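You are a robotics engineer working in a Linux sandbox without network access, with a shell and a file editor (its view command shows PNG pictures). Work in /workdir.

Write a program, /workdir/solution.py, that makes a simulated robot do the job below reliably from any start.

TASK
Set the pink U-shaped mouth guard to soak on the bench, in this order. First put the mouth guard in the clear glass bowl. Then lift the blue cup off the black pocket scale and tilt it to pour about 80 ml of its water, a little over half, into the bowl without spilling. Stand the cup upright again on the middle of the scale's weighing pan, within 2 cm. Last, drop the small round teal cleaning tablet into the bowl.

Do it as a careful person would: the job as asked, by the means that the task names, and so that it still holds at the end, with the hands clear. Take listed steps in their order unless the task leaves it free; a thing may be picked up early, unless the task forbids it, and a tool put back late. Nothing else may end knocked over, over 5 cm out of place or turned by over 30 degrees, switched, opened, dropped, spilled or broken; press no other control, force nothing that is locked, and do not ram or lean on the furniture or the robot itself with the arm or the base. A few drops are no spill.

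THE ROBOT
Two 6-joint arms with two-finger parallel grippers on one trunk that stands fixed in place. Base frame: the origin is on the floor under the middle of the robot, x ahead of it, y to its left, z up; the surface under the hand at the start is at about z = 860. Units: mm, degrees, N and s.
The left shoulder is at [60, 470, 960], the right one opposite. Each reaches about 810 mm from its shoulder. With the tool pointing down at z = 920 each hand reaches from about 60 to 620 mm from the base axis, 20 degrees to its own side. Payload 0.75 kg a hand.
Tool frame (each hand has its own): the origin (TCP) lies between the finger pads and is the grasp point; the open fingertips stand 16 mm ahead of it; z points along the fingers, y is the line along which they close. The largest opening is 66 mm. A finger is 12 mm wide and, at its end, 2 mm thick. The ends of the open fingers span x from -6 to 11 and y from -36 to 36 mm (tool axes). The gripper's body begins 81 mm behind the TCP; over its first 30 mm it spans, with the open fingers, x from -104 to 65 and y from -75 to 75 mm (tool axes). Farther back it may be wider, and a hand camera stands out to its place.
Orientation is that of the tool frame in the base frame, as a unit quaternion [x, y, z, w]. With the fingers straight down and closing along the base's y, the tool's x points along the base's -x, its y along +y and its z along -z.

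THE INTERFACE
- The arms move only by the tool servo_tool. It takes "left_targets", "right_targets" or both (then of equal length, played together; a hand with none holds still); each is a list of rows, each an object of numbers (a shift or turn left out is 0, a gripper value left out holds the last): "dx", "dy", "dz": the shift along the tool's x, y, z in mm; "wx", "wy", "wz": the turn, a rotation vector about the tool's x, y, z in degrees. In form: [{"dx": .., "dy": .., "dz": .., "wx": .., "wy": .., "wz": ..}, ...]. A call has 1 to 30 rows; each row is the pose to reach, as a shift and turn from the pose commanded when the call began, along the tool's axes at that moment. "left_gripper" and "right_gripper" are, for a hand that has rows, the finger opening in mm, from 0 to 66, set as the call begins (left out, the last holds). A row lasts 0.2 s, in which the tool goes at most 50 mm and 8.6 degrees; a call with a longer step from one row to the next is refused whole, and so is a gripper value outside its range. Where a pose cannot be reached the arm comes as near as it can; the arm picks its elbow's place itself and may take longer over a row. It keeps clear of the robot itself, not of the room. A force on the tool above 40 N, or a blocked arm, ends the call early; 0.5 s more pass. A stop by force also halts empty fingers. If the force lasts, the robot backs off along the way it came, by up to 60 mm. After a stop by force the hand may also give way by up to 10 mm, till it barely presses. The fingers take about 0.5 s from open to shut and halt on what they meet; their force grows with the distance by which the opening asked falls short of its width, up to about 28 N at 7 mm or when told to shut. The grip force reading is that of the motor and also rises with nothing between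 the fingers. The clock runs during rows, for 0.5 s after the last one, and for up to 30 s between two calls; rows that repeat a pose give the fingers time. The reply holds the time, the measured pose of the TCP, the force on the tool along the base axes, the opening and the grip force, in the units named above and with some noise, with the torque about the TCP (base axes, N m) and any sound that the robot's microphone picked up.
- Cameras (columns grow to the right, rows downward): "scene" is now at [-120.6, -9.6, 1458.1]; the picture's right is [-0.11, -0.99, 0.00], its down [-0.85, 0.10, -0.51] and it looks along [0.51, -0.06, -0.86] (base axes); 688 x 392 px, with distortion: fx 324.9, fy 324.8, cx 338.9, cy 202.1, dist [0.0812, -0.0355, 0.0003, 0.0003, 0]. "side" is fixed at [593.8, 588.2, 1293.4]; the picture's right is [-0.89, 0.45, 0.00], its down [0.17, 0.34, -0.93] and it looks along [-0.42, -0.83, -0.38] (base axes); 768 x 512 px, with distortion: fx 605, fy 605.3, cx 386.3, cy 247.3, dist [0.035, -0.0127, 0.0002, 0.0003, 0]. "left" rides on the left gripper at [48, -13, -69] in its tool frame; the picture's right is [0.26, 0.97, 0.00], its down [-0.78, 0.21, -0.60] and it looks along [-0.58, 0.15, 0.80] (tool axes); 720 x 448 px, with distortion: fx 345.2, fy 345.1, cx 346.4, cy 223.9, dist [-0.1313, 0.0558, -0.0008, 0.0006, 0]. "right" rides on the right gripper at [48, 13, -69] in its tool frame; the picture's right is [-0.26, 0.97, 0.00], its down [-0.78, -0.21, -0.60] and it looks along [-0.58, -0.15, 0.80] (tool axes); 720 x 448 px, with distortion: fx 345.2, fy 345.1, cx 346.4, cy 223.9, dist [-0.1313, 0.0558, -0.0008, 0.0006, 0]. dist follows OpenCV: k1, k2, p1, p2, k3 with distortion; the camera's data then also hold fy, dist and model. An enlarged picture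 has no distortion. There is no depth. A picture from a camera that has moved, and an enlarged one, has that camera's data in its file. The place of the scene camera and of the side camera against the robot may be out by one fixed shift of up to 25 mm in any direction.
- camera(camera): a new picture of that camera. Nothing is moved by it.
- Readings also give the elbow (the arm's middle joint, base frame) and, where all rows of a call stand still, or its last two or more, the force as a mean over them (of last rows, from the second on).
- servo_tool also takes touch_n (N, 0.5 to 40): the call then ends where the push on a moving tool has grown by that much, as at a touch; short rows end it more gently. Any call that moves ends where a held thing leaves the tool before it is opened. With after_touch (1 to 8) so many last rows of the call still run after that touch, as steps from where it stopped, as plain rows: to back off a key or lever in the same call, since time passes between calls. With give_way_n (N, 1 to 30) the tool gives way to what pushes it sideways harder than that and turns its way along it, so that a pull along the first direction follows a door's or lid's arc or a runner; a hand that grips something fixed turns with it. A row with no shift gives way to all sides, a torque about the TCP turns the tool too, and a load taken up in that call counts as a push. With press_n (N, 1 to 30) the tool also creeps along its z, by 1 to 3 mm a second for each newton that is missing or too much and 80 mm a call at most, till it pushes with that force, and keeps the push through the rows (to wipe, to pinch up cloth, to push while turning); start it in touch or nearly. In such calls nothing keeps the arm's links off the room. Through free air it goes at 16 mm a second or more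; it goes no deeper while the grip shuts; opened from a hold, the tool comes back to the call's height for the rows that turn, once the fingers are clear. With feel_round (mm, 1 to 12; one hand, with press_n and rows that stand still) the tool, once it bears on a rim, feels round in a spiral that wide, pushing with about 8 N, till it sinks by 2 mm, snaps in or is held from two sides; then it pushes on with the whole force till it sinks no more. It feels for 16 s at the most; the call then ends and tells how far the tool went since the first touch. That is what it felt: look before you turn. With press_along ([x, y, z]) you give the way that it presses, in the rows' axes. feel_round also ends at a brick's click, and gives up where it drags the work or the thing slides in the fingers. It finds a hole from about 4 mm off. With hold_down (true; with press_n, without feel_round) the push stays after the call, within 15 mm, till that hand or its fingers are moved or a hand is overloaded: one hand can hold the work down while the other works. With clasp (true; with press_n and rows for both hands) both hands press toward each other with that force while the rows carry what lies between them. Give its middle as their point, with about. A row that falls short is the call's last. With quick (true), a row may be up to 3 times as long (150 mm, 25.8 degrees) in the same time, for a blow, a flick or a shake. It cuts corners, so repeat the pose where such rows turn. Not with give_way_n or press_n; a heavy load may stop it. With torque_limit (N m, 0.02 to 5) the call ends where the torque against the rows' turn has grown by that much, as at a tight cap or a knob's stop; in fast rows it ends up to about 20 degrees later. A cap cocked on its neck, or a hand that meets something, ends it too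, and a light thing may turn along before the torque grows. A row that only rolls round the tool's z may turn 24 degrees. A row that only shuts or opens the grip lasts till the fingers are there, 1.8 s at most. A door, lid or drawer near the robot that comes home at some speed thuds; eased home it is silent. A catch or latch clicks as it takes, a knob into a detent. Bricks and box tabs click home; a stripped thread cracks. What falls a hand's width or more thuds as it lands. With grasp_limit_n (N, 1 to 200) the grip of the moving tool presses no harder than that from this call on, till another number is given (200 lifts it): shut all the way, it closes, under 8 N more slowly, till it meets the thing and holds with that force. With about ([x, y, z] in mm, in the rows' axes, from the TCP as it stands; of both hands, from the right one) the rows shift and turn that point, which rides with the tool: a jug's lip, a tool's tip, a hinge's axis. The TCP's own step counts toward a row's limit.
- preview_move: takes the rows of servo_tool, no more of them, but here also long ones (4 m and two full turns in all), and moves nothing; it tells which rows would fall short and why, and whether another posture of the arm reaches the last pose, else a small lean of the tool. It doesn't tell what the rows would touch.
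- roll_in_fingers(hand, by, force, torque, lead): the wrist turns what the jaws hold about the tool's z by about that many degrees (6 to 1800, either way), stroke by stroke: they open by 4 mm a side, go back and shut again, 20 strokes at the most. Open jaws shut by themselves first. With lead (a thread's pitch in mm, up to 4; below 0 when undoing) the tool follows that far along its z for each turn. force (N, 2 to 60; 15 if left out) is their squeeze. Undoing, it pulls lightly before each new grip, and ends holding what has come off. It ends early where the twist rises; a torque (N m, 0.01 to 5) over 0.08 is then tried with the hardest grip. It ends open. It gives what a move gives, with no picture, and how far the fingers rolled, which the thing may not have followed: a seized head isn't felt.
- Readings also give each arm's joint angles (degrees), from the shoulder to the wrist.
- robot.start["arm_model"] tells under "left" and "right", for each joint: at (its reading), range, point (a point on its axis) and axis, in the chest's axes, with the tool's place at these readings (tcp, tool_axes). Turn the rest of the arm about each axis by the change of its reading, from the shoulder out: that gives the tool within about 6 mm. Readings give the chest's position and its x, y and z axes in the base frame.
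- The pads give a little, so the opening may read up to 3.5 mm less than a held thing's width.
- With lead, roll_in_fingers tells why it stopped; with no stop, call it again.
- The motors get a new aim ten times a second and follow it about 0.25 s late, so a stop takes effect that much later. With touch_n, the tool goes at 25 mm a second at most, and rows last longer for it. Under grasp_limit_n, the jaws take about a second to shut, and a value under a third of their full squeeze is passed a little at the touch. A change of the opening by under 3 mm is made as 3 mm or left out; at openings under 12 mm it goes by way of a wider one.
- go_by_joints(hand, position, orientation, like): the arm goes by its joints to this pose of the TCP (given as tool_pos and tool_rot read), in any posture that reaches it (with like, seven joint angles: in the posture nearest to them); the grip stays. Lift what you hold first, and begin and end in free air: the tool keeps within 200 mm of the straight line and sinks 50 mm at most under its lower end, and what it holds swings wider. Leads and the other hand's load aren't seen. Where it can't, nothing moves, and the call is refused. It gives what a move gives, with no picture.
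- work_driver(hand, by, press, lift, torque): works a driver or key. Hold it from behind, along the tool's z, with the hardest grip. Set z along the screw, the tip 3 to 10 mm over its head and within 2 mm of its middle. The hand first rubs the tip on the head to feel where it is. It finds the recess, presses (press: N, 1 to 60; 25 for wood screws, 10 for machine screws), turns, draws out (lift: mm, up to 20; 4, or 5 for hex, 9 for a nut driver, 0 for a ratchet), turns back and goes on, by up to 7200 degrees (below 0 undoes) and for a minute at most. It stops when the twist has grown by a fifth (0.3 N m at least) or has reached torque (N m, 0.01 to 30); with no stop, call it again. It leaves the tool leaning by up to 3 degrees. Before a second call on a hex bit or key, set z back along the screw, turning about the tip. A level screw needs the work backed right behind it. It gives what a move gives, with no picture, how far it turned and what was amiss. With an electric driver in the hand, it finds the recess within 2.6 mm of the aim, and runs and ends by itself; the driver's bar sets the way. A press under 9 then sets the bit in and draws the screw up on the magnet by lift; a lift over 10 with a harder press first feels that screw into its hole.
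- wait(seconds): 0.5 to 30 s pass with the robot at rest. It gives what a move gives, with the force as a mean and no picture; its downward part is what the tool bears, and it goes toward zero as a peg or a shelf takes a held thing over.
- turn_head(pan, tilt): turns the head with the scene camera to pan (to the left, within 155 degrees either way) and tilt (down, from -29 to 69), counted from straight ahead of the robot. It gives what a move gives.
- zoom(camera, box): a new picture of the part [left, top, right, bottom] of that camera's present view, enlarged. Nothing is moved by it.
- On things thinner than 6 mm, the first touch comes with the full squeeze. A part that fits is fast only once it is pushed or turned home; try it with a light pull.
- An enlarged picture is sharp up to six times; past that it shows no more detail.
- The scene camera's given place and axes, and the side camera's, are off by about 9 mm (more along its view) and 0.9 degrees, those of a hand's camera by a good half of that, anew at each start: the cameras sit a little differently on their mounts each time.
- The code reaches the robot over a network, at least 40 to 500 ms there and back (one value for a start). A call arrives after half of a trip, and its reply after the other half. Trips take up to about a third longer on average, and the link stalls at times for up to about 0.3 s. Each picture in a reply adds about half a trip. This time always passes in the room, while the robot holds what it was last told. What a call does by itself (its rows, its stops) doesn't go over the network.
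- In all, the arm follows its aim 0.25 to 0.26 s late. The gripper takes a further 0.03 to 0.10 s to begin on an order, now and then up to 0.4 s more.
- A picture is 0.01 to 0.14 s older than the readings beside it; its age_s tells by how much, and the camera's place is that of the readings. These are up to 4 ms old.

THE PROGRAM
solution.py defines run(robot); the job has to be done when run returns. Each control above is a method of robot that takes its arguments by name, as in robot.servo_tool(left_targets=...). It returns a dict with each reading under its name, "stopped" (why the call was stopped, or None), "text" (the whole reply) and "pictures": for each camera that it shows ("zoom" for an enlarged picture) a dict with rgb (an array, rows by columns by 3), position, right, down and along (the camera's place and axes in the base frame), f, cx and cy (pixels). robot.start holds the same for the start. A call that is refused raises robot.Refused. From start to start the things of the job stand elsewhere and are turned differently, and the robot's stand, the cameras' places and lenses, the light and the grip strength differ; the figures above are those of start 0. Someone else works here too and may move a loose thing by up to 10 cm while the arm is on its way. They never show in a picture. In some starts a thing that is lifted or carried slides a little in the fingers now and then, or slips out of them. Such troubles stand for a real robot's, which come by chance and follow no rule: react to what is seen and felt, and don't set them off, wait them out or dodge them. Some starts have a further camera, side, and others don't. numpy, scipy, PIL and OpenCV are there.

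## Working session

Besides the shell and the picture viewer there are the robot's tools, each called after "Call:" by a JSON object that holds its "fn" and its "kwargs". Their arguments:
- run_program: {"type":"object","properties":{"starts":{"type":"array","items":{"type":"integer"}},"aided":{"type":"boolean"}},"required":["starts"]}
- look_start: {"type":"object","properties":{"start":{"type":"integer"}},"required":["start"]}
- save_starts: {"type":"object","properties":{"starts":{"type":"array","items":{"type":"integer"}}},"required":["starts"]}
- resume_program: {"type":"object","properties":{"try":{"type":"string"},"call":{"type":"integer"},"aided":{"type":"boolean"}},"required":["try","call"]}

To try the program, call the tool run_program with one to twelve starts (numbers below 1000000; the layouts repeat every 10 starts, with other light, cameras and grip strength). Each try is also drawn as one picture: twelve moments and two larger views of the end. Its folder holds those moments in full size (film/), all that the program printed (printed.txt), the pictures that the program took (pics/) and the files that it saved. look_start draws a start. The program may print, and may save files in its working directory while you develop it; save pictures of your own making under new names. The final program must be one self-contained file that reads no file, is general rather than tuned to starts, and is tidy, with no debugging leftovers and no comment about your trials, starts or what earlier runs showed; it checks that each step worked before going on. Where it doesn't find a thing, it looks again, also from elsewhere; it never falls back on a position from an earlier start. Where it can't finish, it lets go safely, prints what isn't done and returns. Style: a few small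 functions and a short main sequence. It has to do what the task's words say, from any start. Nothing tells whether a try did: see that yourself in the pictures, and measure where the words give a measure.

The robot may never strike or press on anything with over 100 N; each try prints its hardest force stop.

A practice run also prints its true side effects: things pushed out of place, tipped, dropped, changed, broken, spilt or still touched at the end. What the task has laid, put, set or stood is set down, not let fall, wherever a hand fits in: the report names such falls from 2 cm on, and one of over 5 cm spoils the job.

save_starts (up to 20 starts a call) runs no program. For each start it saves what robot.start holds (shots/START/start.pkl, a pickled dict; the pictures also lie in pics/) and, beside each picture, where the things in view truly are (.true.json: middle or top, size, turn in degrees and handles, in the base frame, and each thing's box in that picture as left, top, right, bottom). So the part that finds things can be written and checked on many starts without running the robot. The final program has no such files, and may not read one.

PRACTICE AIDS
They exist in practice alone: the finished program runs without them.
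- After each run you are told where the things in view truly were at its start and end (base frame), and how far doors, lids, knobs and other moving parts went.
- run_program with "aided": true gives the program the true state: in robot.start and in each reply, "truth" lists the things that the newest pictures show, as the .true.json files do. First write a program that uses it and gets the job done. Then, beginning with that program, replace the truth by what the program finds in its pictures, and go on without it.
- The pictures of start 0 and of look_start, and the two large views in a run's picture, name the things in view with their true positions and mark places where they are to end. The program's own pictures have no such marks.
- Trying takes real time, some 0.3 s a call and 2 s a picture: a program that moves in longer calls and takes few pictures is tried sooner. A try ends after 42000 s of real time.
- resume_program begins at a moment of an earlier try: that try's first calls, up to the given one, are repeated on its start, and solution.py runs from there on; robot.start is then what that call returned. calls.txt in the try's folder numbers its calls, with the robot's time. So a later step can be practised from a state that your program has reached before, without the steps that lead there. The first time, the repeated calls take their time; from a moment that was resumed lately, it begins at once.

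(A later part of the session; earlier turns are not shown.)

```bash
cd /workdir && cat dev/main.py
```

```text
"""Sets a mouth guard to soak: guard into the bowl, 80 ml from the cup, cup back on the scale, tablet into the bowl.

The head camera finds the things and reads the scale; the hand cameras guide the last part of each reach.
Units are mm, degrees and grams, in the base frame.
"""
from collections import namedtuple
from contextlib import suppress

import cv2
import numpy as np
from scipy.spatial.transform import Rotation

UP, LEVEL = np.array([0.0, 0.0, 1.0]), np.eye(3)
BENCH, PAN = 860.0, 879.0
WORK_AREA = np.array([400.0, -40.0, BENCH])
HAND, REACH = 200.0, 590.0       # from the wrist to the TCP, and at most from the shoulder to the wrist
TIPS = 16.0                      # how far the fingertips stand ahead of the TCP
THIN, THICK = (5, 24), (45, 70)  # openings that hold the mouth guard or the tablet, and the cup
SIDE_PITCH = 35                  # how far the hand points down while it holds the cup upright
WATER, LEAST_WATER = 80, 66      # grams to pour, and the least that counts as that
LIGHTEST_CUP = 40                # a scale that shows less does not bear the cup

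# The tilt at which the cup runs down to a given weight, and the pour row by row, counted from that tilt.
TILT_BY_WEIGHT = (62, 72, 85, 99, 115, 127, 155, 180, 202, 236), (86, 81, 77, 73, 69.5, 67, 61, 56, 51, 41)
POUR = np.array([-23, -18, -13, -8, -4, 0, 0, 0, 0, -8, -16, -23])

# A flat thing: its hue against the bench (log red/green + j log blue/green), its size (width, length and
# the root of its area), how far the log of each of these may be off, and the height of its middle.
Patch = namedtuple("Patch", "name hue size leeway z")
GUARD = Patch("the mouth guard", 0.30 + 0.10j, (39, 57, 33), (0.35, 0.24, 0.35), BENCH + 5)
HUNG_GUARD = Patch("the mouth guard", 0.30 + 0.10j, (22, 52, 28), (0.95, 0.4, 0.45), BENCH + 52)
TABLET = Patch("the tablet", -0.65 + 0.04j, (19, 21, 19), (0.95, 0.4, 0.5), BENCH + 4)
DISPLAY = Patch("the scale's display", -0.13 + 0j, (21, 50, 31), (0.35, 0.35, 0.35), PAN - 2)

# How dark the display's figures 0 to 9 and its "g" are, in 8 rows of 6 cells.
FIGURES = """@@FIGURES@@""".split()


class Trouble(Exception):
    """A step did not go as it should."""


def check(condition, complaint):
    if not condition:
        raise Trouble(complaint)


# ---------------------------------------------------------------- geometry

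def turn(vector):
    return Rotation.from_rotvec(vector, degrees=True).as_matrix()


def unit(v):
    return v / np.linalg.norm(v, axis=-1, keepdims=True)


def apart(a, b):
    return np.linalg.norm((a - b)[..., :2], axis=-1)


def grid(*spans):
    """All shifts within the (half width, step) of each axis."""
    return np.stack(np.meshgrid(*[np.arange(-half, half + 0.1, step) for half, step in spans]), -1).reshape(-1, 3)


def rings(*radii_and_heights):
    angles = np.linspace(0, 2 * np.pi, 48, endpoint=False)
    return np.array([[r * np.cos(a), r * np.sin(a), z] for r, z in radii_and_heights for a in angles])


CUP, BOWL = rings((30, 0), (36, 95)), rings((39.5, 4), (48.5, 14), (58, 51))


# ---------------------------------------------------------------- pictures

class View:
    """A picture with its camera: maps between pixels and the base frame."""

    def __init__(self, picture):
        self.rgb = picture["rgb"].astype(np.float32)
        self.size = np.array(self.rgb.shape[1::-1])
        self.place = np.array(picture["position"], float)
        self.axes = Rotation.from_matrix(np.column_stack([picture[k] for k in ("right", "down", "along")])).as_matrix()
        self.f = np.array([picture["f"], picture.get("fy", picture["f"])])
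        self.middle = np.array([picture["cx"], picture["cy"]])
        self.dist = np.array(picture.get("dist", np.zeros(5)), float)

    def pixels(self, points):
        local = (points - self.place) @ self.axes
        xy = local[..., :2] / np.maximum(local[..., 2:], 1.0)
        r2 = np.minimum((xy ** 2).sum(-1, keepdims=True), 2.0)
        k1, k2, p1, p2, _ = self.dist
        skew = 2 * xy * (xy @ [p2, p1])[..., None] + r2 * [p2, p1]
        return (xy * (1 + k1 * r2 + k2 * r2 ** 2) + skew) * self.f + self.middle

    def points(self, pixels, z):
        xy = cv2.undistortPoints(((pixels - self.middle) / self.f)[:, None], np.eye(3), self.dist)[:, 0]
        rays = np.column_stack([xy, np.ones(len(xy))]) @ self.axes.T
        return self.place + rays * (z - self.place[2]) / np.minimum(rays[:, 2:], -0.05)

    def per_mm(self, place):
        return self.f[0] / np.linalg.norm(place - self.place)

    def shades(self):
        """The hue and the log brightness of each pixel, both counted from the bench's."""
        red, green, blue = np.log(cv2.GaussianBlur(self.rgb, (0, 0), 0.8) + 8).transpose(2, 0, 1)
        bench = green >= np.median(green)
        red, blue, green = (image - np.median(image[bench]) for image in (red - green, blue - green, green))
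        return red + 1j * blue, green


def sample(image, pixels):
    return cv2.remap(image, np.float32(pixels), None, cv2.INTER_LINEAR, borderValue=np.nan)


def coloured(view, patch):
    hue, light = view.shades()
    likeness = hue / patch.hue
    return (likeness.real - abs(likeness.imag) > 0.45) & (abs(likeness) < 2) & (light > -1.6)


def find_patches(view, patch, near, reach, rise=0.0):
    """The points of each thing within reach of a place whose colour and size fit, the likeliest first."""
    _, labels, stats, middles = cv2.connectedComponentsWithStats(np.uint8(coloured(view, patch)))
    found = []
    for label in 1 + np.flatnonzero(stats[1:, cv2.CC_STAT_AREA] > 30):
        points = view.points(np.argwhere(labels == label)[:, ::-1], patch.z + rise)
        pixel = np.diff(view.points(middles[label] + [[1, 0], [0, 0], [0, 1]], patch.z + rise), axis=0)
        size = *sorted(cv2.minAreaRect(np.float32(points[:, :2]))[1]), (len(points) * abs(np.cross(*pixel)[2])) ** 0.5
        misfit, way = max(abs(np.log(np.divide(size, patch.size) + 1e-6)) / patch.leeway), apart(points.mean(0), near)
        if misfit < 1 and way < reach:
            found.append((misfit + (way / reach) ** 2, points))
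    return [points for _, points in sorted(found, key=lambda item: item[0])]


def find_patch(view, patch, near, reach, rise=0.0):
    found = find_patches(view, patch, near, reach, rise)
    check(found, patch.name + " is not to be seen")
    return found[0]


def outline(view, body, R, t):
    """The edges (pairs of body points) that bound a convex body in the picture."""
    local = (body @ R.T + t - view.place) @ view.axes
    hull = cv2.convexHull(np.float32(local[:, :2] / np.maximum(local[:, 2:], 1.0)), returnPoints=False)[:, 0]
    return np.stack([body[hull], body[np.roll(hull, -1)]], 1)


def spread(view, edges, R, t, count):
    """Body points spread evenly along the edges, with their pixels and outward normals."""
    along = edges[:, 1] - edges[:, 0]
    ends = np.cumsum(np.linalg.norm(along, axis=1))
    way = (np.arange(count) + 0.5) * ends[-1] / count
    i = np.searchsorted(ends, way)
    points = edges[i, 1] - unit(along[i]) * (ends[i] - way)[:, None]
    pixels = view.pixels(points @ R.T + t)
    tangents = unit(view.pixels((points + 0.1 * unit(along[i])) @ R.T + t) - pixels + 1e-9)
    return points, pixels, tangents[:, ::-1] * [1, -1]


def search(view, image, body, R, t, shifts, gap):
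    """Of the shifted places of a body, the one where the image falls off all along its outline."""
    points, _, normals = spread(view, outline(view, body, R, t), R, t, 60)
    across = normals * gap * view.per_mm(t)
    image = cv2.GaussianBlur(image, (5, 5), 0)
    scores = []
    for part in np.array_split(shifts, len(shifts) // 20000 + 1):
        pixels = view.pixels(points @ R.T + t + part[:, None])
        fall = sample(image, pixels - across) - sample(image, pixels + across)
        scores.extend(np.nansum(np.clip(fall, -1, 1), axis=1))
    return t + shifts[np.argmax(scores)]


def fit(view, image, edges_at, R, t, reaches, slack, least):
    """Moves a body till its edges lie where the image falls off. Gives its pose and the share of edge that fits."""
    image, slack, x = cv2.GaussianBlur(image, (7, 7), 1.2), np.array(slack, float), np.zeros(6)
    for reach in np.array(reaches) * view.per_mm(t):
        now = turn(x[:3]) @ R, t + x[3:]
        points, pixels, normals = spread(view, edges_at(*now), *now, 240)
        steps = np.arange(-np.ceil(max(reach, 3)), np.ceil(max(reach, 3)) + 0.1, 0.5)
        profiles = sample(image, pixels[:, None] + steps[:, None] * normals[:, None])
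        fall = np.nan_to_num(-np.gradient(profiles, 0.5, axis=1))
        k = np.clip((fall * (1 - 0.4 * (steps / steps[-1]) ** 2)).argmax(1), 1, len(steps) - 2)
        a, b, c = (fall[np.arange(len(k)), k + j] for j in (-1, 0, 1))
        found = pixels + normals * (steps[k] + 0.25 * np.clip((a - c) / (a - 2 * b + c - 1e-9), -2, 2))[:, None]

        def misses(x):
            moved = view.pixels(points @ (turn(x[:3]) @ R).T + t + x[3:])
            return ((moved - found) * normals).sum(1) * (b > least)

        soft = max(0.5, 0.2 * reach)
        for _ in range(5):
            miss = misses(x)
            slopes = np.column_stack([(misses(x + d) - miss) / 0.01 for d in 0.01 * np.eye(6)])
            weights = 0.25 / (soft ** 2 + miss ** 2) / (1 + (miss / (3 * soft)) ** 2)
            x = x - np.linalg.solve(slopes.T * weights @ slopes + np.diag(slack ** -2),
                                    slopes.T @ (weights * miss) + x / slack ** 2)
    return turn(x[:3]) @ R, t + x[3:], np.mean((b > least) & (abs(misses(x)) < 1.5))


def see_cup(view, R, t, reach, rise, least=0.25):
    """The cup's axes and the middle of its foot, within reach sideways and within rise up or down."""
    blueness = (view.rgb[..., 2] - view.rgb[..., 0]) / 40
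    t = search(view, blueness, CUP, R, t, grid((reach, 3), (reach, 3), (rise, 4)), 3)
    R, t, share = fit(view, blueness, lambda *pose: outline(view, CUP, *pose), R, t,
                      (8, 5, 3, 2, 1), (3, 3, 3, 20, 20, 0.3 + rise), 0.035)
    check(share > least, "the cup is not to be seen")
    return R, t


def see_bowl(view, near, reach, rise=0, least=0.4):
    """The middle of the bowl's foot. Glass shows as a little bluer and darker than the bench behind it."""
    hue, light = view.shades()
    glass = np.float32((hue.imag - hue.real - 0.15 * light) / 0.025)
    glass[(abs(hue) > 0.12) | (light < -1.1)] = np.nan
    t = search(view, glass, BOWL, LEVEL, near, grid((reach, 4), (reach, 4), (0, 1)), 4)
    t = search(view, glass, BOWL, LEVEL, t, grid((16, 2), (16, 2), (rise, 4)), 2.5)
    _, t, share = fit(view, glass, lambda *pose: outline(view, BOWL, *pose), LEVEL, t,
                      (4, 3, 2, 1.5), [0.2 + rise / 8] * 3 + [15, 15, 0.3 + rise], 0.13)
    check(share > least, "the bowl is not to be seen")
    return t


def display_pose(points):
    """The middle of the scale's display, and the ways to its right and to its top, scaled to its seen length."""
    middle, sides, angle = cv2.minAreaRect(np.float32(points[:, :2]))
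    right = turn(UP * (angle if sides[0] > sides[1] else angle + 90))[:, 0]
    right = right * -np.sign(right[1]) * max(sides) / DISPLAY.size[1]
    return np.array([*middle, DISPLAY.z]), right, np.cross(UP, right)


def figure_at(view, middle, right, top):
    """The 8 by 6 cells of the figure that stands at this place of the display."""
    across, down = np.meshgrid(np.linspace(-4.4, 4.4, 24), np.linspace(-6.5, 6.5, 32))
    ink = -sample(view.rgb.mean(2), view.pixels(middle + across[..., None] * right - down[..., None] * top))
    cells = cv2.resize(ink, (6, 8), interpolation=cv2.INTER_AREA).ravel()
    return unit(cells - cells.mean())


def read_display(view, middle, right, top):
    """The grams that the scale shows; its text is centred."""
    figures = np.array([list(map(int, cells)) for cells in FIGURES], float)
    figures = unit(figures - figures.mean(1, keepdims=True))
    for count in (3, 2, 1):
        places = middle + np.outer(9.1 * np.r_[:count, count + 0.56] - 4.55 * count - 2.85, right) + 1.6 * top
        matches = np.array([[figures @ figure_at(view, place + shift, right, top) for place in places]
                            for shift in grid((1, 0.5), (1, 0.5), (0, 1))]).max(0)
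        if matches[-1, 10] > 0.8 and matches[:-1, :10].max(1).min() > 0.8:
            return int("".join(map(str, matches[:-1, :10].argmax(1))))
    raise Trouble("the scale cannot be read")


def finger_edges(width):
    corners = np.array([[14.2, 15.5, -15.3], [7.7, 2.1, 16.1], [7.7, 0, 16.1], [-2.1, 0, 16.1], [-18.5, 4.5, -30.3]])
    one = (corners + [0, width / 2, 0])[[[1, 0], [3, 2], [4, 3]]]
    return np.concatenate([one, one[:, ::-1] * [1, -1, 1]])


# ---------------------------------------------------------------- the robot

class Head:
    """The head camera. Its places are true among themselves, but lie a little off from where the arms feel them."""

    def __init__(self, robot):
        self.robot, self.rise, self.pan = robot, 0.0, None

    def face(self, pan):
        if pan != self.pan:
            self.robot.turn_head(pan=pan, tilt=48)
            self.wide, self.pan = View(self.robot.camera(camera="scene")["pictures"]["scene"]), pan

    def look(self, place, radius):
        half = self.wide.per_mm(place) * radius * self.wide.size / self.wide.size[1]
        middle = np.clip(self.wide.pixels(place - self.rise * UP), half, self.wide.size - half)
        box = [*map(float, middle - half), *map(float, middle + half)]
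        view = View(self.robot.zoom(camera="scene", box=box)["pictures"]["zoom"])
        view.place[2] += self.rise
        return view

    def survey(self, name, guess, confirm):
        """The first guess from a wide picture that a closer look confirms. The head looks to either side if need be."""
        for pan in (0, -20, 20):
            self.face(pan)
            with suppress(Trouble):
                for near in guess(self.look(WORK_AREA + [0, 9 * pan, 0], 250)):
                    with suppress(Trouble):
                        return confirm(near)
        raise Trouble(name + " is not to be seen")

    def patch(self, patch, then=lambda view, points: points):
        def confirm(points):
            view = self.look(points.mean(0), 78)
            return then(view, find_patch(view, patch, points.mean(0), 30))
        return self.survey(patch.name, lambda view: find_patches(view, patch, WORK_AREA, 430), confirm)

    def bowl_near(self, near, reach=24):
        return see_bowl(self.look(near + 25 * UP, 75 + 0.7 * reach), near, reach)

    def bowl(self):
        return self.survey("the bowl", lambda view: [see_bowl(view, WORK_AREA, 300)], self.bowl_near)

    def sees_in(self, bowl, patch):
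        """Whether the thing shows in the bowl, and hardly any of it on or beside the rim."""
        view = self.look(bowl + 25 * UP, 90)
        places = bowl + 15 * UP + grid((85, 1), (85, 1), (0, 1))
        shown = sample(np.float32(coloured(view, patch)), view.pixels(places)[None])[0] > 0.5
< truncated lines 309-439 >
...degrees(np.arctan2(-x, y)) + twist + 90) % 180 - 90
        spot = points[points @ front > (points @ front).max() - depth].mean(0)
        spot[:2] -= 11 * arm.rot[:2, 2]       # a slanting hand's pads lie ahead of the TCP
        if look > 4 and apart(spot, arm.pos) < 2.5:
            break
        (arm.steer if look else arm.move)(arm.viewpoint(spot + height * UP, 90, roll, look), 90, roll, grip=40)
    check(apart(spot, arm.pos) < 6, "the hand does not come over " + patch.name)
    hang = 20 * abs(arm.rot[2, 1]) - TIPS * arm.rot[2, 2]
    arm.steer(spot + (hang - 18) * UP, step=2, touch_n=8)
    if arm.pos[2] - hang < BENCH + 15:
        arm.bench = np.clip(arm.pos[2] - hang, BENCH - 8, BENCH + 8)
    arm.grip(0, 15)
    arm.taken = arm.pos, *arm.goal[3:]
    arm.shift(125 * UP, step=15)
    check(arm.holds(*THIN), patch.name + " is not in the fingers")
    return front


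def let_go_in_bowl(arm, bowl, roll, reach, aim):
    """Carries what the hand holds into the bowl and opens there.

    It reaches so far from the fingertips along the tool's y; aim is the TCP's way from the bowl's middle
    and the height of its lowest part."""
    for look, back in enumerate((90, 55, 20, 0)):
        pitch = arm.steepest(bowl + arm.axes(bowl) @ [20, 0, 55])
        axes = arm.axes(bowl, pitch, roll)
        hang = -min((axes @ [0, y, TIPS])[2] for y in (0, reach))
        place = arm.viewpoint(bowl + (66 + hang) * UP - back * axes[:, 2], pitch, roll, look)
        (arm.steer if look else arm.move)(place, pitch, roll, 20)
        if back:
            bowl = see_bowl(arm.look(), bowl, *((8, 6) if look else (60, 12)), 0.2)
    check(arm.holds(*THIN), "it slipped out of the fingers")
    leeway = arm.axes(bowl) @ [min(90 - pitch, 36) / 4, 0, max(58 - pitch, 0)]     # for the lower finger, at the rim
    for height in (35, 12, 0):
        arm.steer(bowl + aim + leeway + (hang + height) * UP, pitch, step=6)
    arm.grip(arm.width + 8)
    arm.shift(60 * UP, step=8)
    arm.shift(25 * UP - 60 * axes[:, 2])


def front_of(points):
    """The way from a U's open side, the longest edge of its hull, to its bend."""
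    hull = points[cv2.convexHull(np.float32(points[:, :2]), returnPoints=False)[:, 0]]
    edges = np.roll(hull, -1, axis=0) - hull
    longest = np.linalg.norm(edges, axis=1).argmax()
    across = np.cross(UP, unit(edges[longest]))
    return across * np.sign(across @ (points.mean(0) - hull[longest]))


class Job:
    """The steps. Each looks how things stand, says True if it is done, and else has a go at it."""

    def __init__(self, robot):
        self.head, self.left, self.right = Head(robot), Arm(robot, "left", -20), Arm(robot, "right", 0)
        self.full, self.aim, self.hold = None, WATER, None
        self.left.park()
        self.right.park()

    def level_head(self):
        """The cup's size tells how high the head camera truly is."""
        pan, grams = self.head.scale()
        self.head.rise += (PAN if grams > LIGHTEST_CUP else BENCH) - self.head.cup(pan)[2]
        return True

    def pick_up_guard(self, bowl):
        """Takes it by its bend or, if the water has tossed it astride the rim, by its outer leg.

        Gives the roll, reach and aim with which to lay it in the bowl."""
        arm = self.right
        if self.full:
            points = self.head.patch(HUNG_GUARD)
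            if apart(points.mean(0), bowl) < 72:
                pinch(arm, HUNG_GUARD, points, lambda _: unit((points.mean(0) - bowl) * [1, 1, 0]), 18, 90)
                return 90, 0, 26 * UP
        ends = -np.sign(pinch(arm, GUARD, self.head.patch(GUARD), front_of, 9) @ arm.rot[:, 1])
        return -90 * ends, 37 * ends, arm.axes(bowl) @ [12, 0, 10]

    def put_guard_in(self):
        arm, bowl = self.right, self.head.bowl()
        if not arm.holds(*THIN):
            if self.head.sees_in(bowl, GUARD):
                return True
            self.hold = self.pick_up_guard(bowl)
        let_go_in_bowl(arm, bowl, *self.hold)

    def drop_tablet_in(self):
        arm, bowl = self.right, self.head.bowl()
        if not arm.holds(*THIN):
            if self.head.sees_in(bowl, TABLET):
                return True
            pinch(arm, TABLET, self.head.patch(TABLET), lambda points: arm.axes(points.mean(0))[:, 1], 30)
        let_go_in_bowl(arm, bowl, 90, 0, 36 * UP)

    def pour_water(self):
        if self.left.cup:
            return self.left.cup.stand()
        pan, grams = self.head.scale()
        foot, to_pour = self.head.cup(pan), False
        if grams > LIGHTEST_CUP and apart(foot, pan) < 30:
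            self.full = self.full or grams
            to_pour = self.full - grams < LEAST_WATER
            if not to_pour and apart(foot, pan) < 15:
                print("Poured %d g; the cup stands %.0f mm off the middle." % (self.full - grams, apart(foot, pan)))
                return True
        bowl = self.head.bowl()
        cup = HeldCup(self.left, self.head, foot, pan)
        cup.lift()
        if to_pour:
            cup.pour(cup.follow(bowl), grams, self.full - self.aim)
            self.aim += 6       # if that was too little, the same tilt again would add nothing
        cup.stand()


# ---------------------------------------------------------------- the cup

class HeldCup:
    """The cup, gripped from the side near its foot. Places given to it are the head's."""

    def __init__(self, arm, head, foot, pan):
        """Reaches round the cup and grips it, looking anew before each step."""
        self.arm, self.head = arm, head
        frame = arm.axes(foot)
        arm.move(foot + frame @ [-100, 0, 200], grip=66)
        arm.move(foot + frame @ [-110, 0, 135] + arm.aside, SIDE_PITCH + 13, step=20)
        R, t = see_cup(arm.look(), LEVEL, foot, 60, 24)
        arm.steer(t + frame @ [-95, 0, 50], SIDE_PITCH, 12, step=15)
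        arm.move(roll=0)       # the wrist's play now lies as it will in the pour
        R, t = see_cup(arm.look(), R, t, 18, 12)
        self.up = R[:, 2] @ arm.axes(arm.pos)
        self.axis = UP @ arm.axes(foot, SIDE_PITCH)
        for back, rise in ((72, 22), (55, 15), (42, 10), (30, 6)):
            frame = arm.axes(t)
            arm.steer(t + R[:, 2] * (20 + rise) - back * frame[:, 0], *(self.attitude(t, R[:, 2]) if back > 50 else ()))
            R, t = see_cup(arm.look(), R, t, 15, 4 * (back > 50))
        check(abs((t + 20 * R[:, 2] - arm.pos) @ arm.axes(t)[:, 1]) < 4, "the fingers are not in line with the cup")
        arm.steer(t + 22 * R[:, 2] - 15 * frame[:, 0], step=5)
        arm.steer(t + 20 * R[:, 2], step=5)
        arm.grip(0, 10)
        arm.cup, self.offset, self.pan, self.stood = self, t - foot, pan + t - foot, R[:, 2]
        self.note(R, t)

    def note(self, R, t):
        """Keeps the cup's axes and foot in the tool frame."""
        self.axes, self.foot, self.width = self.arm.rot.T @ R, (t - self.arm.pos) @ self.arm.rot, self.arm.width
        self.axis = self.axes[:, 2]

    def attitude(self, place, up):
        """The pitch and roll that set the cup's axis along up."""
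        ahead, left, _ = np.degrees((up - self.arm.axes(place, SIDE_PITCH) @ self.axis) @ self.arm.axes(place))
        return SIDE_PITCH + np.clip(ahead, -10, 10), -left / np.cos(np.radians(SIDE_PITCH))

    def look(self):
        """Measures how the cup sits in the fingers now. If it has slid down, its taper has pushed them apart."""
        arm = self.arm
        foot = self.foot - self.axis * 8 * max(arm.width - self.width, 0)
        self.note(*see_cup(arm.look(), arm.rot @ self.axes, arm.pos + arm.rot @ foot, 15, 12))

    def check_grip(self):
        check(self.arm.holds(*THICK), "the cup slipped out of the fingers")
        self.look()
        check(-self.foot @ self.axis < 35, "the cup has slid down in the fingers")

    def offset_here(self):
        """The way from where the head sees the cup now to where the arm feels it."""
        R, t = self.arm.rot @ self.axes, self.arm.pos + self.arm.rot @ self.foot
        middle = t + 48 * R[:, 2]
        R, t = see_cup(self.head.look(middle - self.offset, 100), R, t - self.offset, 18, 16, 0.5)
        return middle - t - 48 * R[:, 2]

    def lift(self):
        check(self.arm.holds(*THICK), "the cup is not in the fingers")
        self.arm.shift(135 * UP, step=10)
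        self.check_grip()

    def roll_for(self, tilt, place, axes):
        """How far a hand at this place, with these axes, has to roll to tilt the cup by so much."""
        rolls = np.arange(0, -140, -0.1)
        cosines = turn(np.outer(rolls, UP)) @ self.axis @ axes.T @ self.arm.axes(place) @ self.up
        return rolls[np.argmax(cosines < np.cos(np.radians(tilt)))]

    def pouring_pose(self, bowl, grams):
        """The place and pitch that bring the lip low over the bowl, a little short of its middle.

        Far out the hand has to lie flatter, and then keeps higher, so that the gripper's body clears the rim."""
        tilt, place, pitch = np.interp(grams, *TILT_BY_WEIGHT), bowl, SIDE_PITCH
        for _ in range(6):
            axes = self.arm.axes(place, pitch)
            axes = axes @ turn(UP * self.roll_for(tilt, place, axes))
            axis = axes @ self.axis
            lip = axes @ self.foot + 95 * axis + 36 * unit(axis * axis[2] - UP)
            ahead = unit(axis * [1, 1, 0])
            place = bowl - 18 * ahead + 6 * np.cross(UP, ahead) + (75 + 1.5 * max(30 - pitch, 0)) * UP - lip
            pitch = min(self.arm.steepest(place + 10 * UP), SIDE_PITCH)
        return place, pitch

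    def carry(self, place):
        self.arm.move(place, SIDE_PITCH, 0, step=15)

    def follow(self, bowl):
        """Waits beside the bowl, where the hand does not hide it from the head. Gives its place now."""
        for _ in range(3):
            self.carry(bowl + self.offset + [-10, 150, 150])
            bowl, before = self.head.bowl_near(bowl, 120), bowl
            if apart(bowl, before) < 15:
                return bowl
        raise Trouble("the bowl does not stay in its place")

    def check_bowl(self, bowl):
        """The hand may hide the bowl now, but the head must not see it elsewhere."""
        seen = bowl
        with suppress(Trouble):
            seen = self.head.bowl_near(bowl, 120)
        check(apart(seen, bowl) < 12, "the bowl was moved")

    def pour(self, bowl, grams, wanted):
        """Pours the cup down to the wanted weight in one even sweep: a trickle would run down its wall."""
        arm = self.arm
        self.check_grip()
        place, pitch = self.pouring_pose(bowl + self.offset, wanted)
        ready = self.roll_for(min(np.interp(grams, *TILT_BY_WEIGHT) - 15, 50), place, arm.axes(place, pitch))
        self.carry(place + 75 * UP)
        self.check_bowl(bowl)
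        arm.move(place + 25 * UP, pitch, ready)
        self.check_grip()
        place = self.pouring_pose(bowl + self.offset_here(), wanted)[0]
        arm.steer(place + 38 * UP)       # the arm may sag by so much on a move sideways
        for _ in range(2):
            arm.shift(min(place[2] - arm.pos[2], 0) * UP, step=8)
        self.check_bowl(bowl)
        tilts = np.interp(wanted, *TILT_BY_WEIGHT) + POUR
        rolls = [ready + self.roll_for(tilt, arm.pos, arm.rot) for tilt in tilts]
        arm.play([np.array([*arm.goal[:4], roll]) for roll in (*rolls, ready)])

    def set_down(self):
        """Brings the cup over the pan, wherever that is now, and lowers it upright onto it."""
        arm = self.arm
        with suppress(Trouble):
            self.look()
        height = self.pan[2] + 115 - self.foot @ self.axis
        arm.shift(max(height - arm.goal[2], 1) * UP, step=10)
        self.carry(arm.goal[:3])
        self.carry(np.array([*self.pan[:2], height]))
        with suppress(Trouble):
            self.pan = self.head.scale()[0] + self.offset
        with suppress(Trouble):
            self.look()
        attitude = self.attitude(self.pan, self.stood)
        place = self.pan - arm.axes(self.pan, *attitude) @ self.foot
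        arm.move(place + 32 * UP, *attitude, step=10)
        for height in (12, 3, -2):
            arm.steer(place + height * UP, step=4)
        arm.shift((arm.pos[2] + 4 - arm.goal[2]) * UP)       # the arm no longer presses, but stays down

    def stand(self):
        """Stands the cup on the pan and draws the open fingers back, between the pan and the cup's wider part."""
        arm = self.arm
        if arm.holds(*THICK) and np.linalg.norm(arm.pos + arm.rot @ self.foot - self.pan) > 15:
            self.set_down()
        free = np.array([*arm.pos[:2], (arm.pos + arm.rot @ self.foot)[2] + 27])
        arm.grip(66)
        arm.cup = None
        for back in (0, 12, 28, 50):
            arm.steer(free + arm.axes(free) @ [-back, 0, back / 6], step=5)


# ---------------------------------------------------------------- the sequence

def clear(arm):
    """Takes the hand up and away; a hand that points ahead draws back first."""
    if arm.pos[2] < BENCH + 220 and not arm.cup:
        if arm.pos[2] < BENCH + 120 and arm.goal[3] < SIDE_PITCH + 11:
            arm.shift(arm.axes(arm.pos) @ [-55, 0, 20], step=10)
        arm.move(np.array([*(arm.pos - 30 * arm.axes(arm.pos)[:, 0])[:2], BENCH + 200]), arm.goal[3])
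        arm.park()


def let_go(arm):
    """Puts what the hand still holds back where it was, and clears the hand."""
    if arm.cup:
        arm.cup.stand()
    elif arm.taken and arm.holds(*THIN):
        place, pitch, roll = arm.taken
        arm.move(place + 125 * UP, pitch, roll)
        arm.steer(place + 30 * UP)
        arm.steer(place + 4 * UP, step=4)
        arm.grip(40)
    clear(arm)


def see_through(robot, arms, step, name):
    """Has up to seven goes at a step; after trouble the hands look from elsewhere. Says whether it is done."""
    for go in range(7):
        try:
            for arm in arms:
                clear(arm)
            if step():
                return True
        except (Trouble, robot.Refused) as trouble:
            print("Trouble in %s: %s." % (name, trouble))
            for arm in arms:
                arm.aside = turn(135 * go * UP) @ [20, 0, 0]
    return False


def run(robot):
    job = Job(robot)
    arms = job.left, job.right
    steps = [(job.level_head, "finding the scale"),
             (job.put_guard_in, "putting the mouth guard in the bowl"),
             (job.pour_water, "pouring the water and standing the cup back"),
             (job.put_guard_in, "keeping the mouth guard in the water"),
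             (job.drop_tablet_in, "dropping the tablet in the bowl")]
    for index, (step, name) in enumerate(steps):
        if not see_through(robot, arms, step, name):
            for arm in arms:
                with suppress(Trouble, robot.Refused):
                    let_go(arm)
            print("Not done: " + "; ".join(name for _, name in steps[index:]) + ".")
            return
    print("Done.")
```

```bash
cd /workdir && cat dev/wrap.py && cat mk.sh && ls runs | tail -30 && ls runs/038_start425 | head -80
```

```text
# ===== development wrapper
import pickle as _pk, sys as _sys, builtins as _bi, traceback as _tb
np.set_printoptions(precision=1, suppress=True, linewidth=220)
_S = dict(log=None, n=0, T={}, time=0)
def _log(*a):
    if _S['log']: _bi.print(*a, file=_S['log'], flush=True)
def print(*a):
    _bi.print(*a); _log('>>', *a)
def _who(d=2):
    f = _sys._getframe(d); out = []
    while f and len(out) < 2:
        if f.f_code.co_name not in ('play', 'move', 'shift', 'steer', 'grip', '_play', 'run', '_call', '<lambda>', 'look', 'w', 'find', 'survey', 'carry', 'confirm', 'see_through'): out.append(f.f_code.co_name)
        f = f.f_back
    return out[0]
_NAMES = {'mouth guard': 'g', 'cleaning tablet': 't', 'rinse cup': 'c', 'glass blending bowl': 'b', 'pocket scale pan': 'p'}
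class _Spy:
    def __init__(s, r): s.r = r; s.start = r.start; s.Refused = r.Refused
    def __getattr__(s, k):
        def _call(**kw):
            r = getattr(s.r, k)(**kw); _S['n'] += 1; _S['last'] = r; _S['time'] = r.get('time', _S['time'])
            if r.get('stopped'): _log('   STOPPED', r['stopped'][:110])
            for l in r['text'].split('\n'):
                if 'out of reach' in l or 'sound' in l or 'hear' in l or 'left the' in l: _log('   TEXT', l[:150])
            for x in r.get('truth') or []:
                n = _NAMES.get(x['name'])
                if n:
                    c = np.array(x.get('centre', x.get('top')), float)
                    if n not in _S['T'] or np.linalg.norm(c - _S['T'][n]) > 2.5: _log('      true', n, c, 'tilt', x.get('tilt', ''), '#%d' % _S['n'])
                    if n not in _S['T'] or np.linalg.norm(c - _S['T'][n]) > 2.5: _S['T'][n] = c
            return r
        return _call
_play0 = Arm.play
def _play(s, poses, grip=None, **o):
    try: _play0(s, poses, grip, **o)
    finally: _log('#%d' % _S['n'], s.side[0], _who(), 'pos', s.pos, 'att', s.goal[3:], 'lag', s.goal[:3] - s.pos, 'w', s.width, 'F', np.array(_S['last'][s.side + '_force']).round())
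Arm.play = _play
_grip0 = Arm.grip
def _grip(s, *a):
    _grip0(s, *a); _log('#%d' % _S['n'], s.side[0], 'grip', a, 'pos', s.pos, 'w', s.width, 'sq', s.squeeze)
Arm.grip = _grip
_sees0 = Head.sees_in
def _sees(s, b, p):
    r = _sees0(s, b, p); _log('  #%d sees_in' % _S['n'], p.name, r); return r
Head.sees_in = _sees
_fit0 = fit
def fit(*a):
    R, t, q = _fit0(*a); _log('  #%d fit' % _S['n'], _who(), t, 'axis', R[:, 2] * 57.3, 'q %.2f' % q); return R, t, q
def _rec(name):
    f = globals()[name]
    def w(view, *a):
        item = dict(view=dict(view.__dict__, rgb=np.uint8(view.rgb)), args=[tuple(x) if isinstance(x, Patch) else x for x in a], out=None)
        try:
            item['out'] = f(view, *a)
            if name == 'find_patches': _log('  #%d patch' % _S['n'], a[0].name[4:10], *[x for o in item['out'] for x in (o.mean(0)[:2], np.sort(cv2.minAreaRect(np.float32(o[:, :2]))[1]))])
            if name == 'read_display': _log('  grams', item['out'])
            return item['out']
        finally:
            if _S['log']: _pk.dump(item, open('v%03d_%s.pkl' % (_S['n'], name), 'wb'))
    globals()[name] = w
for _n in ('find_patches', 'see_cup', 'see_bowl', 'read_display'): _rec(_n)
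_run0 = run
def run(robot):
    _S['log'] = open('log.txt', 'w')
    try: _run0(_Spy(robot))
    except Exception: _log(_tb.format_exc()); raise
def _strip(o): return {k: (dict(v.__dict__, rgb=np.uint8(v.rgb[:2, :2])) if isinstance(v, View) else v) for k, v in o.__dict__.items() if k not in ('robot', 'arm', 'head', 'cup')}
_job0 = Job.__init__
def _job(s, r): _S['job'] = s; _job0(s, r)
Job.__init__ = _job
_follow0 = HeldCup.follow
def _follow(s, bowl):
    b = _follow0(s, bowl); j = _S['job']
    _pk.dump(dict(n=_S['n'], bowl=b, full=j.full, cup=_strip(s), left=_strip(j.left), right=_strip(j.right), head=_strip(j.head)), open('state.pkl', 'wb')); _log('STATE', _S['n'])
    return b
HeldCup.follow = _follow
def _restore(robot, path):
    _S['log'] = open('log.txt', 'w'); st = _pk.load(open(path, 'rb')); r = _Spy(robot); _S['n'] = st['n']
    def mk(c, d, **k):
        o = c.__new__(c); o.__dict__.update(d, **k); return o
    head = mk(Head, st['head'], robot=r); head.wide = mk(View, head.wide)
    left, right = mk(Arm, st['left'], robot=r, cup=None, aside=np.zeros(3)), mk(Arm, st['right'], robot=r, cup=None, aside=np.zeros(3))
    left.cup = mk(HeldCup, st['cup'], arm=left, head=head)
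    return mk(Job, {}, head=head, left=left, right=right, full=st['full'], aim=WATER, ends=None), st['bowl']
#!/bin/bash
# mk.sh [final] : build solution.py
cd /workdir; python3 - "$@" <<'P'
import sys
s=open('dev/main.py').read().replace('@@FIGURES@@',open('dev/figures.txt').read())
if sys.argv[1:]!=['final']: s+=open('dev/wrap.py').read()+''.join('\n'+a for a in sys.argv[1:])+'\n'
open('solution.py','w').write(s)
P
python3 -c "import solution"
032_start207
032_start208
032_start209
033_start202
033_start203
033_start206
033_start208
034_start310
034_start311
034_start312
034_start313
034_start314
034_start315
034_start316
034_start317
034_start318
034_start319
035_start313
036_start313
037_start313
038_start420
038_start421
038_start422
038_start423
038_start424
038_start425
038_start426
038_start427
038_start428
038_start429
calls.txt
film
film.png
log.txt
pics
printed.txt
solution.py
v005_find_patches.pkl
v006_find_patches.pkl
v006_read_display.pkl
v008_see_cup.pkl
v009_see_bowl.pkl
v010_see_bowl.pkl
v013_find_patches.pkl
v014_find_patches.pkl
v016_find_patches.pkl
v018_find_patches.pkl
v020_find_patches.pkl
v022_find_patches.pkl
v024_find_patches.pkl
v031_see_bowl.pkl
v033_see_bowl.pkl
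v035_see_bowl.pkl
v047_see_bowl.pkl
v048_see_bowl.pkl
v051_find_patches.pkl
v052_find_patches.pkl
v052_read_display.pkl
v054_see_cup.pkl
v055_see_bowl.pkl
v056_see_bowl.pkl
v059_see_cup.pkl
v062_see_cup.pkl
v064_see_cup.pkl
v066_see_cup.pkl
v068_see_cup.pkl
v070_see_cup.pkl
v078_see_cup.pkl
v080_see_cup.pkl
v084_find_patches.pkl
v085_find_patches.pkl
v085_read_display.pkl
v086_see_cup.pkl
v101_find_patches.pkl
v102_find_patches.pkl
v102_read_display.pkl
v103_find_patches.pkl
v103_read_display.pkl
v104_find_patches.pkl
v107_find_patches.pkl
v108_find_patches.pkl
v108_read_display.pkl
v109_find_patches.pkl
v109_read_display.pkl
v112_find_patches.pkl
v113_find_patches.pkl
v113_read_display.pkl
v117_see_cup.pkl
v118_see_cup.pkl
v122_see_cup.pkl
v123_see_cup.pkl
v127_see_cup.pkl
v128_see_cup.pkl
v131_find_patches.pkl
v132_find_patches.pkl
v132_read_display.pkl
v133_find_patches.pkl
v133_read_display.pkl
v134_find_patches.pkl
v137_find_patches.pkl
v138_find_patches.pkl
v138_read_display.pkl
v142_see_cup.pkl
v143_see_cup.pkl
v147_see_cup.pkl
v148_see_cup.pkl
v152_see_cup.pkl
v153_see_cup.pkl
v156_find_patches.pkl
v157_find_patches.pkl
```

```bash
cd /workdir && sed -n 305,442p dev/main.py
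```

```text
        view = self.look(bowl + 25 * UP, 90)
        places = bowl + 15 * UP + grid((85, 1), (85, 1), (0, 1))
        shown = sample(np.float32(coloured(view, patch)), view.pixels(places)[None])[0] > 0.5
        inside = shown & (apart(places, bowl) < 50)
        return inside.sum() > max(patch.size[2] ** 2 / 6, 0.88 * shown.sum())

    def scale(self):
        """The middle of the weighing pan and the grams shown."""
        def read(view, points):
            middle, right, top = display_pose(points)
            return middle + 12.7 * right + 65.7 * top + 2 * UP, read_display(view, middle, right, top)
        return self.patch(DISPLAY, read)

    def cup(self, pan):
        """The middle of the cup's foot, on the pan or off it."""
        def guess(view):
            yield pan
            yield see_cup(view, LEVEL, pan, 210, 0)[1]
        return self.survey("the cup", guess, lambda near: see_cup(self.look(near + 45 * UP, 100), LEVEL, near, 48, 36, 0.6)[1])


class Arm:
    """An arm with its camera. A pose is x, y, z, pitch and roll; the hand's heading follows from its place."""

    def __init__(self, robot, side, yaw):
        self.robot, self.side, self.yaw = robot, side, yaw
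        self.shoulder = np.add(robot.start["chest position"], robot.start["arm_model"][side]["point"][1])
        self.bench, self.aside, self.cup, self.taken = BENCH, np.zeros(3), None, None
        self.note(robot.start)
        self.adopt()
        view = View(robot.start["pictures"][side])
        R, t, _ = fit(view, -view.rgb.mean(2), lambda *_: finger_edges(self.width), self.rot, self.pos,
                      (12, 8, 4, 2, 1, 0.5), (0.35, 0.35, 0.35, 6, 6, 6), 4)
        self.mount = R.T @ view.axes, R.T @ (view.place - t)

    def note(self, reply):
        self.pos, self.width = np.array(reply[self.side + "_tool_pos"]), reply[self.side + "_width"]
        self.rot = Rotation.from_quat(reply[self.side + "_tool_rot"]).as_matrix()
        self.squeeze = reply[self.side + "_grip_force"]

    def axes(self, place, pitch=-90, roll=0):
        """The tool's axes; by default a level frame: ahead, left, up. The yaw keeps the wrist off its dead point."""
        x, y, _ = place - self.shoulder
        heading = np.degrees(np.arctan2(y, x)) + self.yaw
        return Rotation.from_euler("ZYZ", [heading, 90 + pitch, roll], degrees=True).as_matrix()

    def steepest(self, place):
        """The steepest pitch at which the arm reaches this place without being stretched out."""
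        ahead, _, up = way = (place - self.shoulder) @ self.axes(place)
        cosine = (way @ way + HAND ** 2 - REACH ** 2) / (2 * HAND * np.hypot(ahead, up))
        pitch = np.degrees(np.arccos(np.clip(cosine, -1, 1)) - np.arctan2(up, ahead))
        check(pitch > 8, "the %s arm does not reach so far" % self.side)
        return min(pitch, 90)

    def look(self):
        view = View(self.robot.camera(camera=self.side)["pictures"][self.side])
        view.axes, view.place = self.rot @ self.mount[0], self.pos + self.rot @ self.mount[1]
        return view

    def viewpoint(self, place, pitch, roll, look):
        """A place shifted for the first two looks of a reach, as the camera sees little on its own side of the hand."""
        return place + (self.axes(place, pitch, roll) @ [30, 0, 0] + self.aside) * max(1 - 0.65 * look, 0)

    def park(self):
        """Goes to a place beside the work area, out of the head's sight."""
        self.move(self.shoulder + [240, 0, 190], 90, 0)

    def play(self, poses, grip=None, **options):
        """Goes through the poses, one a row. With touch_n it ends at a touch."""
        if grip is not None:
            options[self.side + "_gripper"] = grip
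        for first in range(0, len(poses), 30):
            rows = []
            for pose in poses[first:first + 30]:
                axes = self.axes(pose[:3], *pose[3:])
                spin = Rotation.from_matrix(self.goal_axes.T @ axes).as_rotvec(degrees=True)
                shift = (pose - self.goal)[:3] @ self.goal_axes
                rows.append(dict(zip(("dx", "dy", "dz", "wx", "wy", "wz"), map(float, [*shift, *spin]))))
            reply = self.robot.servo_tool(**{self.side + "_targets": rows}, **options)
            self.note(reply)
            if reply["stopped"] or "out of reach" in reply["text"]:
                self.adopt()
                return check("touch_n" in options and reply["stopped"], "the %s arm was held up" % self.side)
            self.goal, self.goal_axes = pose, axes

    def adopt(self):
        """Takes the measured pose as the commanded one, as the robot does after a stop."""
        frame = self.axes(self.pos)
        ahead, _, up = self.rot[:, 2] @ frame
        pitch = np.degrees(np.arctan2(-up, ahead))
        x, y, _ = self.rot[:, 0] @ self.axes(self.pos, pitch)
        self.goal, self.goal_axes = np.array([*self.pos, pitch, np.degrees(np.arctan2(y, x))]), self.rot

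    def move(self, place=None, pitch=None, roll=None, step=25, **options):
        """Goes straight there, in rows of step mm or 5 degrees, with the hand flatter where the reach asks for it."""
        goal = [*(self.goal[:3] if place is None else place),
                self.goal[3] if pitch is None else pitch, self.goal[4] if roll is None else roll]
        path = np.linspace(self.goal, goal, 300)
        path[1:, 3] = [min(pose[3], self.steepest(pose[:3])) for pose in path[1:]]
        turns = Rotation.from_matrix([self.axes(pose[:3], *pose[3:]) for pose in path])
        rows = np.cumsum(np.maximum(np.linalg.norm(np.diff(path[:, :3], axis=0), axis=1) / step,
                                    np.degrees((turns[1:] * turns[:-1].inv()).magnitude()) / 5) + 1e-6)
        marks = np.linspace(0, rows[-1], int(rows[-1]) + 2)[1:]
        self.play(path[1:][np.searchsorted(rows, marks)], **options)

    def shift(self, way, **options):
        self.move(self.goal[:3] + way, **options)

    def steer(self, place, pitch=None, roll=None, step=8, **options):
        """Moves so that the reading, which trails the command, comes to this place."""
        self.move(self.goal[:3] + place - self.pos, pitch, roll, step, **options)

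    def grip(self, width, force=200):
        self.robot.servo_tool(**{self.side + "_targets": [{}], self.side + "_gripper": width}, grasp_limit_n=force)
        self.note(self.robot.wait(seconds=0.8))

    def holds(self, least, most):
        self.note(self.robot.wait(seconds=0.5))
        return least < self.width < most and self.squeeze > 3


# ---------------------------------------------------------------- the mouth guard and the tablet

def pinch(arm, patch, points, front_of, depth, twist=0):
    """Picks a thing up by its foremost part, of this depth, and gives the way to its front.

    The fingers close along that way, turned by twist."""
    for look, height in enumerate((150, 90, 58, 36, 28, 28, 28, 28, 28, 28)):
        if look:
            points = find_patch(arm.look(), patch, points.mean(0), 70 if look == 1 else 22, arm.bench - BENCH)
        if look < 2:
            front = front_of(points)
            x, y, _ = front @ arm.axes(points.mean(0), 90, arm.goal[4])
            roll = arm.goal[4] + (np.degrees(np.arctan2(-x, y)) + twist + 90) % 180 - 90
        spot = points[points @ front > (points @ front).max() - depth].mean(0)
        spot[:2] -= 11 * arm.rot[:2, 2]       # a slanting hand's pads lie ahead of the TCP
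        if look > 4 and apart(spot, arm.pos) < 2.5:
            break
```

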